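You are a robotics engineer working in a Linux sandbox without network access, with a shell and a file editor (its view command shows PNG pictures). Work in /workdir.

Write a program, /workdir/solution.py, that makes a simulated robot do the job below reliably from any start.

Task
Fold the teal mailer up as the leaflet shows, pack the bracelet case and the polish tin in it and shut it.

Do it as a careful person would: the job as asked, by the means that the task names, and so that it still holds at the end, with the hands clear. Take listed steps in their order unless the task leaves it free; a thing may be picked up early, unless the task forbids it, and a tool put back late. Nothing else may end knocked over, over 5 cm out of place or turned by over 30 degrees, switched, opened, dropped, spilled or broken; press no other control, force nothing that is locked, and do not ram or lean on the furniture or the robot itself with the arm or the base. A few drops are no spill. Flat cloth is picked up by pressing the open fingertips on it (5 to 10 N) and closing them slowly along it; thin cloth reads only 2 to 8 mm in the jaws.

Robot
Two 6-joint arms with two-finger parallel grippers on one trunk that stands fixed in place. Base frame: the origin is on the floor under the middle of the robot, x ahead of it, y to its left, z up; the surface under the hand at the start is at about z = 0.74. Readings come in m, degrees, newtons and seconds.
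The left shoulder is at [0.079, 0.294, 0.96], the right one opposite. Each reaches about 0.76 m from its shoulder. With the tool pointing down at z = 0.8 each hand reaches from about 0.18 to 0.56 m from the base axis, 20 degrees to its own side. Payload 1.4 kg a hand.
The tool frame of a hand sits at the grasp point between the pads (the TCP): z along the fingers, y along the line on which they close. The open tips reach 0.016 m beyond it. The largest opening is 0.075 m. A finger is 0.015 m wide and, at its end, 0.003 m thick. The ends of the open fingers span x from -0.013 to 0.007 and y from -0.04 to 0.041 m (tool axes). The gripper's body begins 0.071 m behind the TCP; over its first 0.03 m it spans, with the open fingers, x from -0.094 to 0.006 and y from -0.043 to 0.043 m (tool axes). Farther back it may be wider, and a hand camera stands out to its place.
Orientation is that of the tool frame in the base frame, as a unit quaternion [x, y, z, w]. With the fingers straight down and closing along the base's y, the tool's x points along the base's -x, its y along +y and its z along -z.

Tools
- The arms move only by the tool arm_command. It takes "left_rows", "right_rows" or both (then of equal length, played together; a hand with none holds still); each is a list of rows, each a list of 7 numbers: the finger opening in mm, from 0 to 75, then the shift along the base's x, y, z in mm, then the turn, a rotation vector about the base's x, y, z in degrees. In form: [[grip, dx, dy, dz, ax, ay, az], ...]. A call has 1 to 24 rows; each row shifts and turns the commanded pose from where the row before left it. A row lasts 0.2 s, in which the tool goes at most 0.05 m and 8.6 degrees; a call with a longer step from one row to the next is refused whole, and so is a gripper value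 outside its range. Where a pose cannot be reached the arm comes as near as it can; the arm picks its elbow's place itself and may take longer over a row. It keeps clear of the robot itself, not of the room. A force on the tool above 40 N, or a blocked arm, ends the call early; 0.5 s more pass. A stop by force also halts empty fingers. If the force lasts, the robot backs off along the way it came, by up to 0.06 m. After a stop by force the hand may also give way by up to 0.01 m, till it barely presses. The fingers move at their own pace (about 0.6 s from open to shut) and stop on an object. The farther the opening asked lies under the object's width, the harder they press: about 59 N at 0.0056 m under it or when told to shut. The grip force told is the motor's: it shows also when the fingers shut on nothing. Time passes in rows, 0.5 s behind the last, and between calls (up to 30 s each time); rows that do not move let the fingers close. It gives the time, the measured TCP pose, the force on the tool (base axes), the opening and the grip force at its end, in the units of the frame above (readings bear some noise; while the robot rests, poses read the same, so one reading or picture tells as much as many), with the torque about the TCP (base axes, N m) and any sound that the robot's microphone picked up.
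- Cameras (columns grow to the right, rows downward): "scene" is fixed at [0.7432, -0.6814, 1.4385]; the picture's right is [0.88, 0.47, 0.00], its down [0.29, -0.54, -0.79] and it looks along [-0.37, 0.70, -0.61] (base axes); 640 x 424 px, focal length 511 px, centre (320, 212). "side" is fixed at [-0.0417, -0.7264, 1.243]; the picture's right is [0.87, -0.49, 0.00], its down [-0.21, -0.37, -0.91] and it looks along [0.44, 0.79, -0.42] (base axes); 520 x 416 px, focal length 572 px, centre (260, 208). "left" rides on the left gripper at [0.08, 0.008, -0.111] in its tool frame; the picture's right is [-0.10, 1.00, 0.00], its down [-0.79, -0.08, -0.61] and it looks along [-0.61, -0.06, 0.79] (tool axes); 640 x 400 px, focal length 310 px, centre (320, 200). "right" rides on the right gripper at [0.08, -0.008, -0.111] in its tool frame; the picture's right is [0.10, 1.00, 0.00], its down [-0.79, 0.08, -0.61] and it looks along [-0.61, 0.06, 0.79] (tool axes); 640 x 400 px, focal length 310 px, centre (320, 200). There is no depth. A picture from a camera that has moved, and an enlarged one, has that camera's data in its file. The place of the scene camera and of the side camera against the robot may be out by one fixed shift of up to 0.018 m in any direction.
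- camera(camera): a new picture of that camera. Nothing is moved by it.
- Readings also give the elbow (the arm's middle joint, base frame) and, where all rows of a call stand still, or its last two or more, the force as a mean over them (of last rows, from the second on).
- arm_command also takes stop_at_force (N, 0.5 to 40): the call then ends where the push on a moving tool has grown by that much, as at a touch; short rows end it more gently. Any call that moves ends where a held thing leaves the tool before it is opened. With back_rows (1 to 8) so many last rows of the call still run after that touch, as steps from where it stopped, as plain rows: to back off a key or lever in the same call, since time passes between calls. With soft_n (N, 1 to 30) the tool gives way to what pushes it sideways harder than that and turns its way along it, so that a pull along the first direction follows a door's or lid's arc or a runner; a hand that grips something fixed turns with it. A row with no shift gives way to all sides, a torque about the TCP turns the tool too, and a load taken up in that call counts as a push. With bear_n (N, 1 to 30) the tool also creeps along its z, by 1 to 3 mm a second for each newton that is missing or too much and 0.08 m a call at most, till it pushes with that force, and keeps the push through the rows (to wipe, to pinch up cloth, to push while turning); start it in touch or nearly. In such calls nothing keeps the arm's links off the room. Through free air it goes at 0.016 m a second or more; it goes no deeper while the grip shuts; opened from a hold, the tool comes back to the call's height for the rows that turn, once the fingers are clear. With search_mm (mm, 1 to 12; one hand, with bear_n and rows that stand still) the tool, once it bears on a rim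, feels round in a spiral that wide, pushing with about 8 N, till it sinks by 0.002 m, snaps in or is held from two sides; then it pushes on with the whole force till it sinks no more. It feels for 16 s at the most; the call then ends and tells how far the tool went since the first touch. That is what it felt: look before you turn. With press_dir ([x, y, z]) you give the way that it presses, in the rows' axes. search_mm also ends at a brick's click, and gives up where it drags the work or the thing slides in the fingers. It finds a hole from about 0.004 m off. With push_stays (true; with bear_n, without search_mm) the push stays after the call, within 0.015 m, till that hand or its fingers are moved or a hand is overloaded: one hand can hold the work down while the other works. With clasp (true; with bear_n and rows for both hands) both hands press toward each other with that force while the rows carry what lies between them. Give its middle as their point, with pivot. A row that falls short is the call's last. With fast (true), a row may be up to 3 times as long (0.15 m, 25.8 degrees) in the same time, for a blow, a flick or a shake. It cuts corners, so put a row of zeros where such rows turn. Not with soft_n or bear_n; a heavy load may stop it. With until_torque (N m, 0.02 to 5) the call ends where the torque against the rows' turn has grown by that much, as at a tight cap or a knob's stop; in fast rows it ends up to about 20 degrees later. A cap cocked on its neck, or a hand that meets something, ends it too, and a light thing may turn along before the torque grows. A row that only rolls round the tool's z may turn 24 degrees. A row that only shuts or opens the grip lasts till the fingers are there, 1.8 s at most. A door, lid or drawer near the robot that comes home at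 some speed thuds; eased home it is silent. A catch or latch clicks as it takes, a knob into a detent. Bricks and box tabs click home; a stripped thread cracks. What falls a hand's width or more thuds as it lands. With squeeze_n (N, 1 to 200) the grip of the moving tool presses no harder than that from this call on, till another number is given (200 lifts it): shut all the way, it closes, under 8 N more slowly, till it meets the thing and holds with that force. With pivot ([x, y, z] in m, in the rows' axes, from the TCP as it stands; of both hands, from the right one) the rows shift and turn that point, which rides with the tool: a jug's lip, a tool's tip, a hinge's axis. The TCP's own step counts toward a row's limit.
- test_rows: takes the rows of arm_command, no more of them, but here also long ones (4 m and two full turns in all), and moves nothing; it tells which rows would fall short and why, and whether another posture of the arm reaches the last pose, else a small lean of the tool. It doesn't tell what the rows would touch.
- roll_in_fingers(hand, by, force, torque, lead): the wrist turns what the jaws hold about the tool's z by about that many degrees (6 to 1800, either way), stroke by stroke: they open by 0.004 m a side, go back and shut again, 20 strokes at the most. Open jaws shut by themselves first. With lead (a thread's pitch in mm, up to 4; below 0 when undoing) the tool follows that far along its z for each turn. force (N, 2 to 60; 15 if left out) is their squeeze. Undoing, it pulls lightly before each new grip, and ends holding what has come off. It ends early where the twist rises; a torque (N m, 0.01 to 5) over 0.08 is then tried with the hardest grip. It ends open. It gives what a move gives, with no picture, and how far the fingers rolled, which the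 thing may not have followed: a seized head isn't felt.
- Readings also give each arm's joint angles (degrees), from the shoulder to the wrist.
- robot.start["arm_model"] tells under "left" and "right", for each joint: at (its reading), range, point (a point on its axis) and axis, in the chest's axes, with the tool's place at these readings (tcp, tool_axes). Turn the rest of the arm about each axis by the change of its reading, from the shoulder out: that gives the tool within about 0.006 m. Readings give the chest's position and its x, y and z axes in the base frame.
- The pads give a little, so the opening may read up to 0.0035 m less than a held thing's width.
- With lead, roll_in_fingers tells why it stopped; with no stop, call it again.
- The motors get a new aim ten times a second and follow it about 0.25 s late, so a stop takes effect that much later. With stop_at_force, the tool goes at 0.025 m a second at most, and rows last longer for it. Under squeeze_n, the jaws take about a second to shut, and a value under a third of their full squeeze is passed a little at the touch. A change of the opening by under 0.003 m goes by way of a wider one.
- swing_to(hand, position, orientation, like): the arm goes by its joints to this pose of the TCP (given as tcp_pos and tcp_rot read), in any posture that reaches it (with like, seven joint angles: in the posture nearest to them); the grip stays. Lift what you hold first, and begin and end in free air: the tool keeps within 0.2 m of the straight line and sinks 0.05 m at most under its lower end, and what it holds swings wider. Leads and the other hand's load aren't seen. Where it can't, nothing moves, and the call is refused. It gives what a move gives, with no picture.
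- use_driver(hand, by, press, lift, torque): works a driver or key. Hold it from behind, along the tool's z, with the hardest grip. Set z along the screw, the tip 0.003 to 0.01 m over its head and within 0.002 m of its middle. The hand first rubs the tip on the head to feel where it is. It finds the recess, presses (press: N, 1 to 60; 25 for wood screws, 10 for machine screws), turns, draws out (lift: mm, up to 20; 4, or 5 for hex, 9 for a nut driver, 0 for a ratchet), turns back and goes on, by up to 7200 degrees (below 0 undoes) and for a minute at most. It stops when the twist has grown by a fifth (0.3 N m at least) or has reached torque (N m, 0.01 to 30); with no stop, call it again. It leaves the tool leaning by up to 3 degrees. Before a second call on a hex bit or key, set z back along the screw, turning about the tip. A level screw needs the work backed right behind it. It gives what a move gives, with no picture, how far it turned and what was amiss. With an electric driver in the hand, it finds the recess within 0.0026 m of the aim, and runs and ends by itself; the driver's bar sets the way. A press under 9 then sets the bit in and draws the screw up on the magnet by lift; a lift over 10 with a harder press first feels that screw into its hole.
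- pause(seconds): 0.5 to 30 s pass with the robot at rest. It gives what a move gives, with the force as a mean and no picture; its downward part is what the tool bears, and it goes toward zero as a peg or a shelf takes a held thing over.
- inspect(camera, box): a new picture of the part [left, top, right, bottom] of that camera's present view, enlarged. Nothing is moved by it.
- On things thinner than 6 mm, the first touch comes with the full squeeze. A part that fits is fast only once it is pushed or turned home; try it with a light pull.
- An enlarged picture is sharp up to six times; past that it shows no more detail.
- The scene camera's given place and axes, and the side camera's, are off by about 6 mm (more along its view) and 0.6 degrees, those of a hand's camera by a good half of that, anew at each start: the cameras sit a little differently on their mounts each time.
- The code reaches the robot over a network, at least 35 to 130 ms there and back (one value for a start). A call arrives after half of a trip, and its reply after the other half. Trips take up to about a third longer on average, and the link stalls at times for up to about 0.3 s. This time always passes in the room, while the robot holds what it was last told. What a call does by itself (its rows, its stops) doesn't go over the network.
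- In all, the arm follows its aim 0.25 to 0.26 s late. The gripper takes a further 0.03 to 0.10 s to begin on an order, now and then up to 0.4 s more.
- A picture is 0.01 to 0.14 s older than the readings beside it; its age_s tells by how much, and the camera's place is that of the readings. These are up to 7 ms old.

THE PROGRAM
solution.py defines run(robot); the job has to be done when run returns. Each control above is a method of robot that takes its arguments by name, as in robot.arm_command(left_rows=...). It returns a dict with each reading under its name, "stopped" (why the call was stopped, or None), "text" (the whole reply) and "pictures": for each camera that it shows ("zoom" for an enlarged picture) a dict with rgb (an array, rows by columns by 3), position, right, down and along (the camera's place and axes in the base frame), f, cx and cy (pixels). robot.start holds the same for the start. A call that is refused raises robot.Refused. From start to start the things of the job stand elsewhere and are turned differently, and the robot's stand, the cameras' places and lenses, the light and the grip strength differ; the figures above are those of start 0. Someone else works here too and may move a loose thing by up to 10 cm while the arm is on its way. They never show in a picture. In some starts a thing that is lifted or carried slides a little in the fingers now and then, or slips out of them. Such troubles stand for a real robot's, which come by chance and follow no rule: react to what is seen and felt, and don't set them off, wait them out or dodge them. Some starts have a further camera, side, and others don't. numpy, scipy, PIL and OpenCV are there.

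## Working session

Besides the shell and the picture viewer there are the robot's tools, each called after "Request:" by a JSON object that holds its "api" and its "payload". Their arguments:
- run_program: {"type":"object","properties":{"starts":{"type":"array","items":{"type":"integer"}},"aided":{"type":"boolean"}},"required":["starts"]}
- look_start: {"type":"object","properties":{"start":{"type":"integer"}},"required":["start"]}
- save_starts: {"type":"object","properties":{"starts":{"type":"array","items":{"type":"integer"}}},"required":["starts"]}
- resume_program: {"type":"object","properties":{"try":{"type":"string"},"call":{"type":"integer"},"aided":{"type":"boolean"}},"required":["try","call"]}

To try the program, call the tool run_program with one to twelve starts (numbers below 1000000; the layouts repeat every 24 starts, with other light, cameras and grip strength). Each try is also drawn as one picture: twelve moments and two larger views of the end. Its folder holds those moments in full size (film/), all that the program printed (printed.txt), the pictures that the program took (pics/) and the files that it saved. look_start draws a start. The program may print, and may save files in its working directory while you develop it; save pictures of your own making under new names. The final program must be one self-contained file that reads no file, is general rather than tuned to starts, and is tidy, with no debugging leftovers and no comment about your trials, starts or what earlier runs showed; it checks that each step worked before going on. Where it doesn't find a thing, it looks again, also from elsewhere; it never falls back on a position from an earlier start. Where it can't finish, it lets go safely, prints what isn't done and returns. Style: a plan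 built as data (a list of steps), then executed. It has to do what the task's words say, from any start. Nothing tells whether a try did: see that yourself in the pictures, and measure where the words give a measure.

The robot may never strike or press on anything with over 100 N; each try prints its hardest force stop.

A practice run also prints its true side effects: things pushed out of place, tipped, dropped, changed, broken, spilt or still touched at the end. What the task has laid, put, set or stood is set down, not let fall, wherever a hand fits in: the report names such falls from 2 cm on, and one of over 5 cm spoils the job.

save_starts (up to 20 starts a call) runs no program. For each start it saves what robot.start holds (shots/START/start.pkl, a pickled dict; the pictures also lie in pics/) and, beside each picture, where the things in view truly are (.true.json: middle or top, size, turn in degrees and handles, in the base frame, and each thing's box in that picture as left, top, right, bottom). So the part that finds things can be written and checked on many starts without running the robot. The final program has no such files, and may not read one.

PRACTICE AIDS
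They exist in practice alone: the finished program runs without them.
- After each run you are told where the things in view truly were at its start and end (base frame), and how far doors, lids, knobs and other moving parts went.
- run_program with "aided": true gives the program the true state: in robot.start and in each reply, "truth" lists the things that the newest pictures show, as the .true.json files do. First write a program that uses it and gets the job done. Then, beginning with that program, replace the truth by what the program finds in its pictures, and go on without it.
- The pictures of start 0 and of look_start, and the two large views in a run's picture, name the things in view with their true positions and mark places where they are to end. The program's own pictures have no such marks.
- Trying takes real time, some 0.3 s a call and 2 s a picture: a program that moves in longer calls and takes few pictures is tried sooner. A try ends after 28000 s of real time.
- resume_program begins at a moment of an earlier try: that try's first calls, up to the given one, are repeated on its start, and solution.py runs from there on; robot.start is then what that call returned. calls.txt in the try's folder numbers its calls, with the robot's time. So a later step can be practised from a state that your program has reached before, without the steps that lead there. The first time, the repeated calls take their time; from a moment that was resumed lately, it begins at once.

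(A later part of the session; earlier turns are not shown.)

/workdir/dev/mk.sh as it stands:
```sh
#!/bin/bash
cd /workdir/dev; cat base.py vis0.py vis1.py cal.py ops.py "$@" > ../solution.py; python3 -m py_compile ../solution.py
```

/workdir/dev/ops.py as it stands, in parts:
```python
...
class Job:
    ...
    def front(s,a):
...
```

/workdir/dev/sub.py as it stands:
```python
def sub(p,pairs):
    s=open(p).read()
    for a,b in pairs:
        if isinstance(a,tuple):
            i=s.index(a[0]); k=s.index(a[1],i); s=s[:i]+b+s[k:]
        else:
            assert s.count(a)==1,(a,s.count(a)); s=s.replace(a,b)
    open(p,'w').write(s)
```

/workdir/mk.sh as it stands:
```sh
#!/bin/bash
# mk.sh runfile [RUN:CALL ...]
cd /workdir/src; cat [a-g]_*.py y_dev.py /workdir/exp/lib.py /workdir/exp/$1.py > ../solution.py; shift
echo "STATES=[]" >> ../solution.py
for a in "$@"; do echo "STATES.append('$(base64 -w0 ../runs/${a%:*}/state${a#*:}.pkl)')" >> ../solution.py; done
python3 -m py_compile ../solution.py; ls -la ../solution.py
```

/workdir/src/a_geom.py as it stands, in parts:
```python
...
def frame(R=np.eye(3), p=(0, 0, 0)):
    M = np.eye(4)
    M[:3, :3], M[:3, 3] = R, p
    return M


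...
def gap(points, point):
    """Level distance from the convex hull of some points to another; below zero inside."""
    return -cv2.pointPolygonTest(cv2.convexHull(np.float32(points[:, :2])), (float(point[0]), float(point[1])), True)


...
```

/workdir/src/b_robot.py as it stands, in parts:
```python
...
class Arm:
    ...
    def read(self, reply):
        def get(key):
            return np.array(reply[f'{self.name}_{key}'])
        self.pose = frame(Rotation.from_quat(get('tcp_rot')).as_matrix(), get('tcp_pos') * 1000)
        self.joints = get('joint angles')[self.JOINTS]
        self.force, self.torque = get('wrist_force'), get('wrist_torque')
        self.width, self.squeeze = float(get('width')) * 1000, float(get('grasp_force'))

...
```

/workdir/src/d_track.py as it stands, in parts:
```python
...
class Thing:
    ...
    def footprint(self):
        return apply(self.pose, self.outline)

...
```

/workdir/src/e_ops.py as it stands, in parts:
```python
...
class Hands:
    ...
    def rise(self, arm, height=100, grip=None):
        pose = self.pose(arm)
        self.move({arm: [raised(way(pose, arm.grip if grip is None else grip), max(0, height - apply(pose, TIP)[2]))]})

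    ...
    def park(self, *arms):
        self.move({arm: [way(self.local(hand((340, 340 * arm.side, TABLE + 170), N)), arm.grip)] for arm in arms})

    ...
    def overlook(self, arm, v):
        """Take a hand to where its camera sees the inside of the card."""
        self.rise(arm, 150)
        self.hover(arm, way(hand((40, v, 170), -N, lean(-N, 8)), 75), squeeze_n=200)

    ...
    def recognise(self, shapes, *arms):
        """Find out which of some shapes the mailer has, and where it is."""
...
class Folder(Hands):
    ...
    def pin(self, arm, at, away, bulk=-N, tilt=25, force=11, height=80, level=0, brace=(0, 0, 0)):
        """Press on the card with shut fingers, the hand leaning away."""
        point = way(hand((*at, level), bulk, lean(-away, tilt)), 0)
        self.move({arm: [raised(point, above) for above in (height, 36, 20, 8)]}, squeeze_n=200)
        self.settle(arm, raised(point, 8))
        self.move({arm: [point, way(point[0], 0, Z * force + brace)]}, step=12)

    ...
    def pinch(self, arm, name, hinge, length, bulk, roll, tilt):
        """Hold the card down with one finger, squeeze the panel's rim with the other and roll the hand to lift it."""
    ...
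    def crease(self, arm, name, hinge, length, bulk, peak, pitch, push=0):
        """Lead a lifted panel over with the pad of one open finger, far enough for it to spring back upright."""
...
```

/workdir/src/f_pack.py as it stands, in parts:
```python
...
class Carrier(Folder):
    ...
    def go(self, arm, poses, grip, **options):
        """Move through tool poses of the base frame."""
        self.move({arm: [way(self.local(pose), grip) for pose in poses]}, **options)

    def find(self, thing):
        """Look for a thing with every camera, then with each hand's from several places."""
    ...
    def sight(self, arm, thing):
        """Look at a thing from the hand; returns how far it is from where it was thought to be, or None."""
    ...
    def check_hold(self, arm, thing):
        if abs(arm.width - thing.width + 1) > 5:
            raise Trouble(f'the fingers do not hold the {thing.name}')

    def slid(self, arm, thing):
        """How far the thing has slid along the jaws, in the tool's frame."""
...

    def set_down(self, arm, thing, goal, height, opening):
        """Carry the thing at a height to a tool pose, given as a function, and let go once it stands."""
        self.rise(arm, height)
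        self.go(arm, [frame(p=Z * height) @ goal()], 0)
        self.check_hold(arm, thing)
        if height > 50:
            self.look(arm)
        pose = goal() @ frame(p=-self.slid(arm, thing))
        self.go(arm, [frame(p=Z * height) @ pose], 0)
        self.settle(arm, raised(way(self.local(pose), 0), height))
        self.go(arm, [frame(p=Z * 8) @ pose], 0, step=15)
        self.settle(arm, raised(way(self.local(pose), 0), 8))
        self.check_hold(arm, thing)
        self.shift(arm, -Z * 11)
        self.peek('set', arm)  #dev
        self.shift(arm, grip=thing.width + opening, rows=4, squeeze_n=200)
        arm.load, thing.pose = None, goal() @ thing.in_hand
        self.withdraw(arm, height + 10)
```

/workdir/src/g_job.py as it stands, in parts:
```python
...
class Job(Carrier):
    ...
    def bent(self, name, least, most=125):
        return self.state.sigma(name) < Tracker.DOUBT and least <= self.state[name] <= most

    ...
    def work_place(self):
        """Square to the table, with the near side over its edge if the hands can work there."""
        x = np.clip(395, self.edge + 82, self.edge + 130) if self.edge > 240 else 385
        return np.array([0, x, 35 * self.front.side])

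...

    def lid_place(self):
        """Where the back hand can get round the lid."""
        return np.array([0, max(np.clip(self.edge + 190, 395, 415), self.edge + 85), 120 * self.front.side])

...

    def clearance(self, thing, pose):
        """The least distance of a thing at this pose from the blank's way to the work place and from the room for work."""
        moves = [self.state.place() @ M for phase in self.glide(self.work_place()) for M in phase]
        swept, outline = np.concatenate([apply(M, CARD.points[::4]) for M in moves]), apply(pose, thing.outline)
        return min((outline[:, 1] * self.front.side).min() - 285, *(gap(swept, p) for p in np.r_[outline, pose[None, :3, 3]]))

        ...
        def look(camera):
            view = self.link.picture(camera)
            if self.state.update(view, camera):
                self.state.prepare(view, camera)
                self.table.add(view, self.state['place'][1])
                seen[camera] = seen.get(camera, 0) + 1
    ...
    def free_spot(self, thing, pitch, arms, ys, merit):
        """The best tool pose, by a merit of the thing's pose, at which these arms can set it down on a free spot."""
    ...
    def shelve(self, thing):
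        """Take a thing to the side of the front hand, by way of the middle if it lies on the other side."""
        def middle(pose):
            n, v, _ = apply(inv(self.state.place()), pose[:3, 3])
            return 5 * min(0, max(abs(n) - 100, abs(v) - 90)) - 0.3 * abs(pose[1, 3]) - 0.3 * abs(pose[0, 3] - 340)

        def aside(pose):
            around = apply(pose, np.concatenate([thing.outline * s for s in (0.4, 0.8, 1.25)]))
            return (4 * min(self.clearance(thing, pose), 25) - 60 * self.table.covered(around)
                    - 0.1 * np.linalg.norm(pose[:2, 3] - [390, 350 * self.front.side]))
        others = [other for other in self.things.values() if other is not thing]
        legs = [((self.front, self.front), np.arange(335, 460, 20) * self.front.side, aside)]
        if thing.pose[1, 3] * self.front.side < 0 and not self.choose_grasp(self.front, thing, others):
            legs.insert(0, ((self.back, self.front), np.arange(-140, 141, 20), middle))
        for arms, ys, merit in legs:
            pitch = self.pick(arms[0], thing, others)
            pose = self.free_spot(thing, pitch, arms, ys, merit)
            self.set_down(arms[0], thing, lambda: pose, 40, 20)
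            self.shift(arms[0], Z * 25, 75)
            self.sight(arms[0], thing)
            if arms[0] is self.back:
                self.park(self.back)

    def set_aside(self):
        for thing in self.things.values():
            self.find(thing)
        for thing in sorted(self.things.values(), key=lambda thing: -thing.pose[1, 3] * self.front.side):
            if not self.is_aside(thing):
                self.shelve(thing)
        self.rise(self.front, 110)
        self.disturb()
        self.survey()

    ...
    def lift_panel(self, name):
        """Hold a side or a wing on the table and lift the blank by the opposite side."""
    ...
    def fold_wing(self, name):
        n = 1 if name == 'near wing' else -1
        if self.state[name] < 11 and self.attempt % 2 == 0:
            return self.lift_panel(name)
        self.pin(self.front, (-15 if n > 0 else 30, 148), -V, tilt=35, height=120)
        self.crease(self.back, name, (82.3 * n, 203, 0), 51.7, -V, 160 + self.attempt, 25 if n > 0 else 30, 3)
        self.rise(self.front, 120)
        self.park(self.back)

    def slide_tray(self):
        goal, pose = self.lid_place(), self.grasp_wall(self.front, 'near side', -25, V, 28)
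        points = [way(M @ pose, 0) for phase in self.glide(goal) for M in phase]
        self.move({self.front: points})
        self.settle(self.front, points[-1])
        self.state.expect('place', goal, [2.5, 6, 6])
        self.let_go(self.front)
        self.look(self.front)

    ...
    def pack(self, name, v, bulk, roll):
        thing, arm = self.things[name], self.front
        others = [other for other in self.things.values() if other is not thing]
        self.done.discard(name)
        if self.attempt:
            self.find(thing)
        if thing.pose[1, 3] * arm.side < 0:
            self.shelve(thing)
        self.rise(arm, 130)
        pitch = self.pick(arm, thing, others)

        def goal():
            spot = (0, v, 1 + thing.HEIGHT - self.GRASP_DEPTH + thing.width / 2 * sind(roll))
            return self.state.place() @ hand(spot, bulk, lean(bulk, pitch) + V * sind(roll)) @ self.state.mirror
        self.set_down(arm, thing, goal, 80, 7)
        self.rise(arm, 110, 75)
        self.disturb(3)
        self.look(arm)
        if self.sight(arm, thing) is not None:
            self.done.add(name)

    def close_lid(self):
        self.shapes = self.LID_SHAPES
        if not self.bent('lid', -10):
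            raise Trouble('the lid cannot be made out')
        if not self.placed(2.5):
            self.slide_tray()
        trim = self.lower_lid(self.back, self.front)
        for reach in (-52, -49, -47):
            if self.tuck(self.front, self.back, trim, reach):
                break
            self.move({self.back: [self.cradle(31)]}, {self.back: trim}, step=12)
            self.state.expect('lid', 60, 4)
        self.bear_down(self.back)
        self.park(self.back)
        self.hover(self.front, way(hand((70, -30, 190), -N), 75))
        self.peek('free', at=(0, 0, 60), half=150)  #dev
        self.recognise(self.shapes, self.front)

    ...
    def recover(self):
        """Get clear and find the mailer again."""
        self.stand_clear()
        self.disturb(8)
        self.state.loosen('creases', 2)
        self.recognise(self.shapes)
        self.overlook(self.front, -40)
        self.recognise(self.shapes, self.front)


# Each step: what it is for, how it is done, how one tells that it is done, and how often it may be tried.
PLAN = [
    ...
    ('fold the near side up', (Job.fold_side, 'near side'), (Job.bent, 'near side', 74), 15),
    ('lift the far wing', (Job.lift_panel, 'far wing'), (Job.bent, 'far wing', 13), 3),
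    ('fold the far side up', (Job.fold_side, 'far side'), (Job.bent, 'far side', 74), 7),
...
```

View /workdir/pics/m.png

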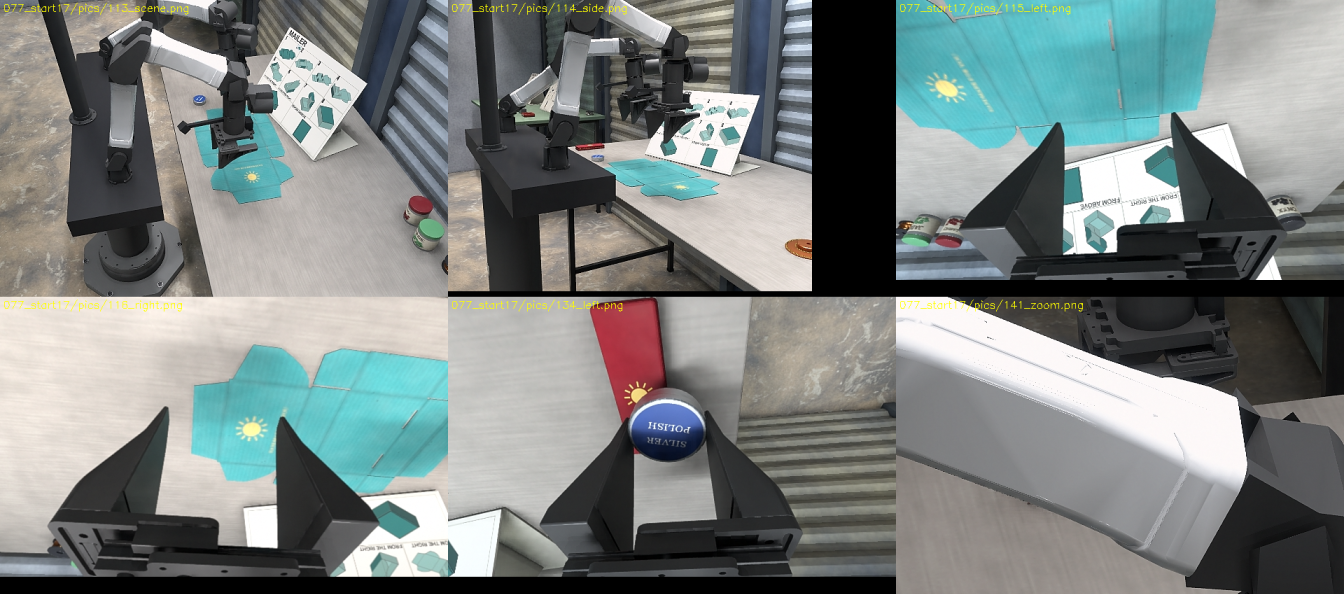

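```bash
cd /workdir; python3 - <<'P'
exec(open('dev/sub.py').read())
sub('src/f_pack.py',[
(('''    def set_down(self''','''        self.go(arm, [frame(p=Z * height) @ pose], 0)
        self.settle'''),
'''    def set_down(self, arm, thing, goal, look, height, opening):
        """Carry the thing at a height to a tool pose, which is asked for again after a look, and let go once it stands."""
        self.rise(arm, height)
        self.go(arm, [frame(p=Z * height) @ goal()], 0)
        self.check_hold(arm, thing)
        look()
        aim = goal()
        pose = aim @ frame(p=-self.slid(arm, thing))
'''),
("arm.load, thing.pose = None, goal() @ thing.in_hand","arm.load, thing.pose = None, aim @ thing.in_hand"),
])
sub('src/g_job.py',[
(('''    def lid_place(self):''','''    def clearance('''),
'''    def tray_place(self):
        """Where the hands reach the far side, or later get round the lid."""
        if self.state['far wing'] < 80:
            return np.minimum(self.work_place(), [0, max(400, self.edge + 50), 35])
        return np.array([0, max(np.clip(self.edge + 190, 395, 415), self.edge + 85), 120 * self.front.side])

    def placed(self, slack=1):
        return (abs(self.state['place'] - self.tray_place()) < np.array([8, 15, 20]) * (slack + 0.3 * self.attempt)).all()

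'''),
("""            pose = self.free_spot(thing, pitch, arms, ys, merit)
            self.set_down(arms[0], thing, lambda: pose, 40, 20)
""","""            self.set_down(arms[0], thing, lambda: self.free_spot(thing, pitch, arms, ys, merit),
                          lambda: [self.sight(arms[0], other) for other in others], 40, 20)
"""),
("""        if self.state[name] < 11 and self.attempt % 2 == 0:
            return self.lift_panel(name)
        self.pin(self.front, (-15 if n > 0 else 30, 148), -V, tilt=35, height=120)
        self.crease(self.back, name, (82.3 * n, 203, 0), 51.7,""","""        hinge = 82.3 * n, 203, 0
        if self.state[name] < 11 and self.attempt % 2 == 0:
            if self.state['place'][1] - 103 * n < self.edge:
                self.park(self.front)
                return self.pinch(self.back, name, hinge, 51.7, -V, 26, -9)
            return self.lift_panel(name)
        self.pin(self.front, (-15 if n > 0 else 30, 148), -V, tilt=35, height=120)
        self.crease(self.back, name, hinge, 51.7,"""),
("goal, pose = self.lid_place(), self.grasp_wall","goal, pose = self.tray_place(), self.grasp_wall"),
("""            self.find(thing)
        if thing.pose[1, 3] * arm.side < 0:
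            self.shelve(thing)
""","""            for loose in self.things.values():
                if loose.name not in self.done:
                    self.find(loose)
        for other in others:
            if other.name not in self.done and gap(thing.footprint(), other.pose[:3, 3]) < other.width / 2 + 16:
                self.shelve(other)
        if thing.pose[1, 3] * arm.side < 0:
            self.shelve(thing)
"""),
("self.set_down(arm, thing, goal, 80, 7)","self.set_down(arm, thing, goal, lambda: self.look(arm), 80, 7)"),
("        if not self.placed(2.5):\n","        if self.state['lid'] < 25 and not self.placed(2.5):\n"),
('''        """Get clear and find the mailer again."""''','''        """Get clear, find the mailer again and bring it back if it has strayed."""'''),
("""        self.overlook(self.front, -40)
        self.recognise(self.shapes, self.front)
""","""        self.overlook(self.front, -40)
        self.recognise(self.shapes, self.front)
        if self.bent('near side', 74) and self.state['lid'] < 25 and not self.placed():
            self.slide_tray()
"""),
("""    ('lift the far wing',""","""    ('draw the blank within reach', (Job.slide_tray,), (Job.placed,), 3),
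    ('lift the far wing',"""),
])
P
grep -n "np.minimum(self.work_place" src/g_job.py; python3 - <<'P'
import re
exec(open('/workdir/dev/sub.py').read())
sub('/workdir/src/g_job.py',[("            return np.minimum(self.work_place(), [0, max(400, self.edge + 50), 35])","            return np.minimum(self.work_place(), [0, max(400, self.edge + 50), np.inf])")])
P
./mk.sh b; for s in 16 0 1 2 3 4 5 7 8 12; do echo -n "$s: "; grep -E "!! |>> up (lid|bw)|resync" runs/077_start$s/log.txt | sed 's/  */ /g; s/\. / /g; s/\.\]/]/g; s/^[0-9]* >> //; s/ tip.*//' | tr '\n' ';' | cut -c1-250;  grep -E "scan bw" runs/077_start$s/log.txt | tail -1; done
```

```text
43:            return np.minimum(self.work_place(), [0, max(400, self.edge + 50), 35])
-rw-r--r-- 1 agent agent 107854 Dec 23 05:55 ../solution.py
16: !! trouble the fingers do not hold the double wall; resync left 46.1 3.8;up lid=17 bw=90 nbe=90 F [3 1 1];
   scan bw 42.5 true 40.7 margin 71.3
0: up lid=15 bw=90 fbe=90 F [2 2 1];
   scan bw 40.0 true 39.9 margin 87.5
1: up lid=18 bw=90 F [2 1 2];
   scan bw 42.5 true 41.6 margin 85.0
2:  resync left 4.7 4.7;up lid=17 bw=90 F [2 1 1];
   scan bw 40.0 true 38.1 margin 96.9
3: up lid=8 bw=90 tilt 1 F [3 5 1];
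   scan bw 40.0 true 40.6 margin 90.6
4: up lid=15 bw=90 nbe=90 iw=85 wt=96 fbe=90 F [3 2 1];
   scan bw 42.5 true 40.7 margin 69.5
5: up lid=11 bw=90 nbe=90 F [4 5 3];
   scan bw 37.5 true 39.0 margin 96.6
7: up lid=16 bw=90 nbe=90 F [2 1 1];
   scan bw 40.0 true 39.6 margin 73.1
8: up lid=18 bw=90 fw=94 F [2 2 2];
   scan bw 42.5 true 41.4 margin 77.9
12: up lid=20 bw=90 F [2 2 1];
   scan bw 42.5 true 39.5 margin 93.9
```

```bash
cd /workdir; python3 - <<'P'
exec(open('/workdir/dev/sub.py').read())
sub('/workdir/src/g_job.py',[("        if self.state['far wing'] < 80:\n","        if self.state['far wing'] < 88 and self.state['near wing'] < 11:\n")])
P
./mk.sh b; cp -r src src_bak_078
```

```text
-rw-r--r-- 1 agent agent 107887 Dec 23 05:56 ../solution.py
```

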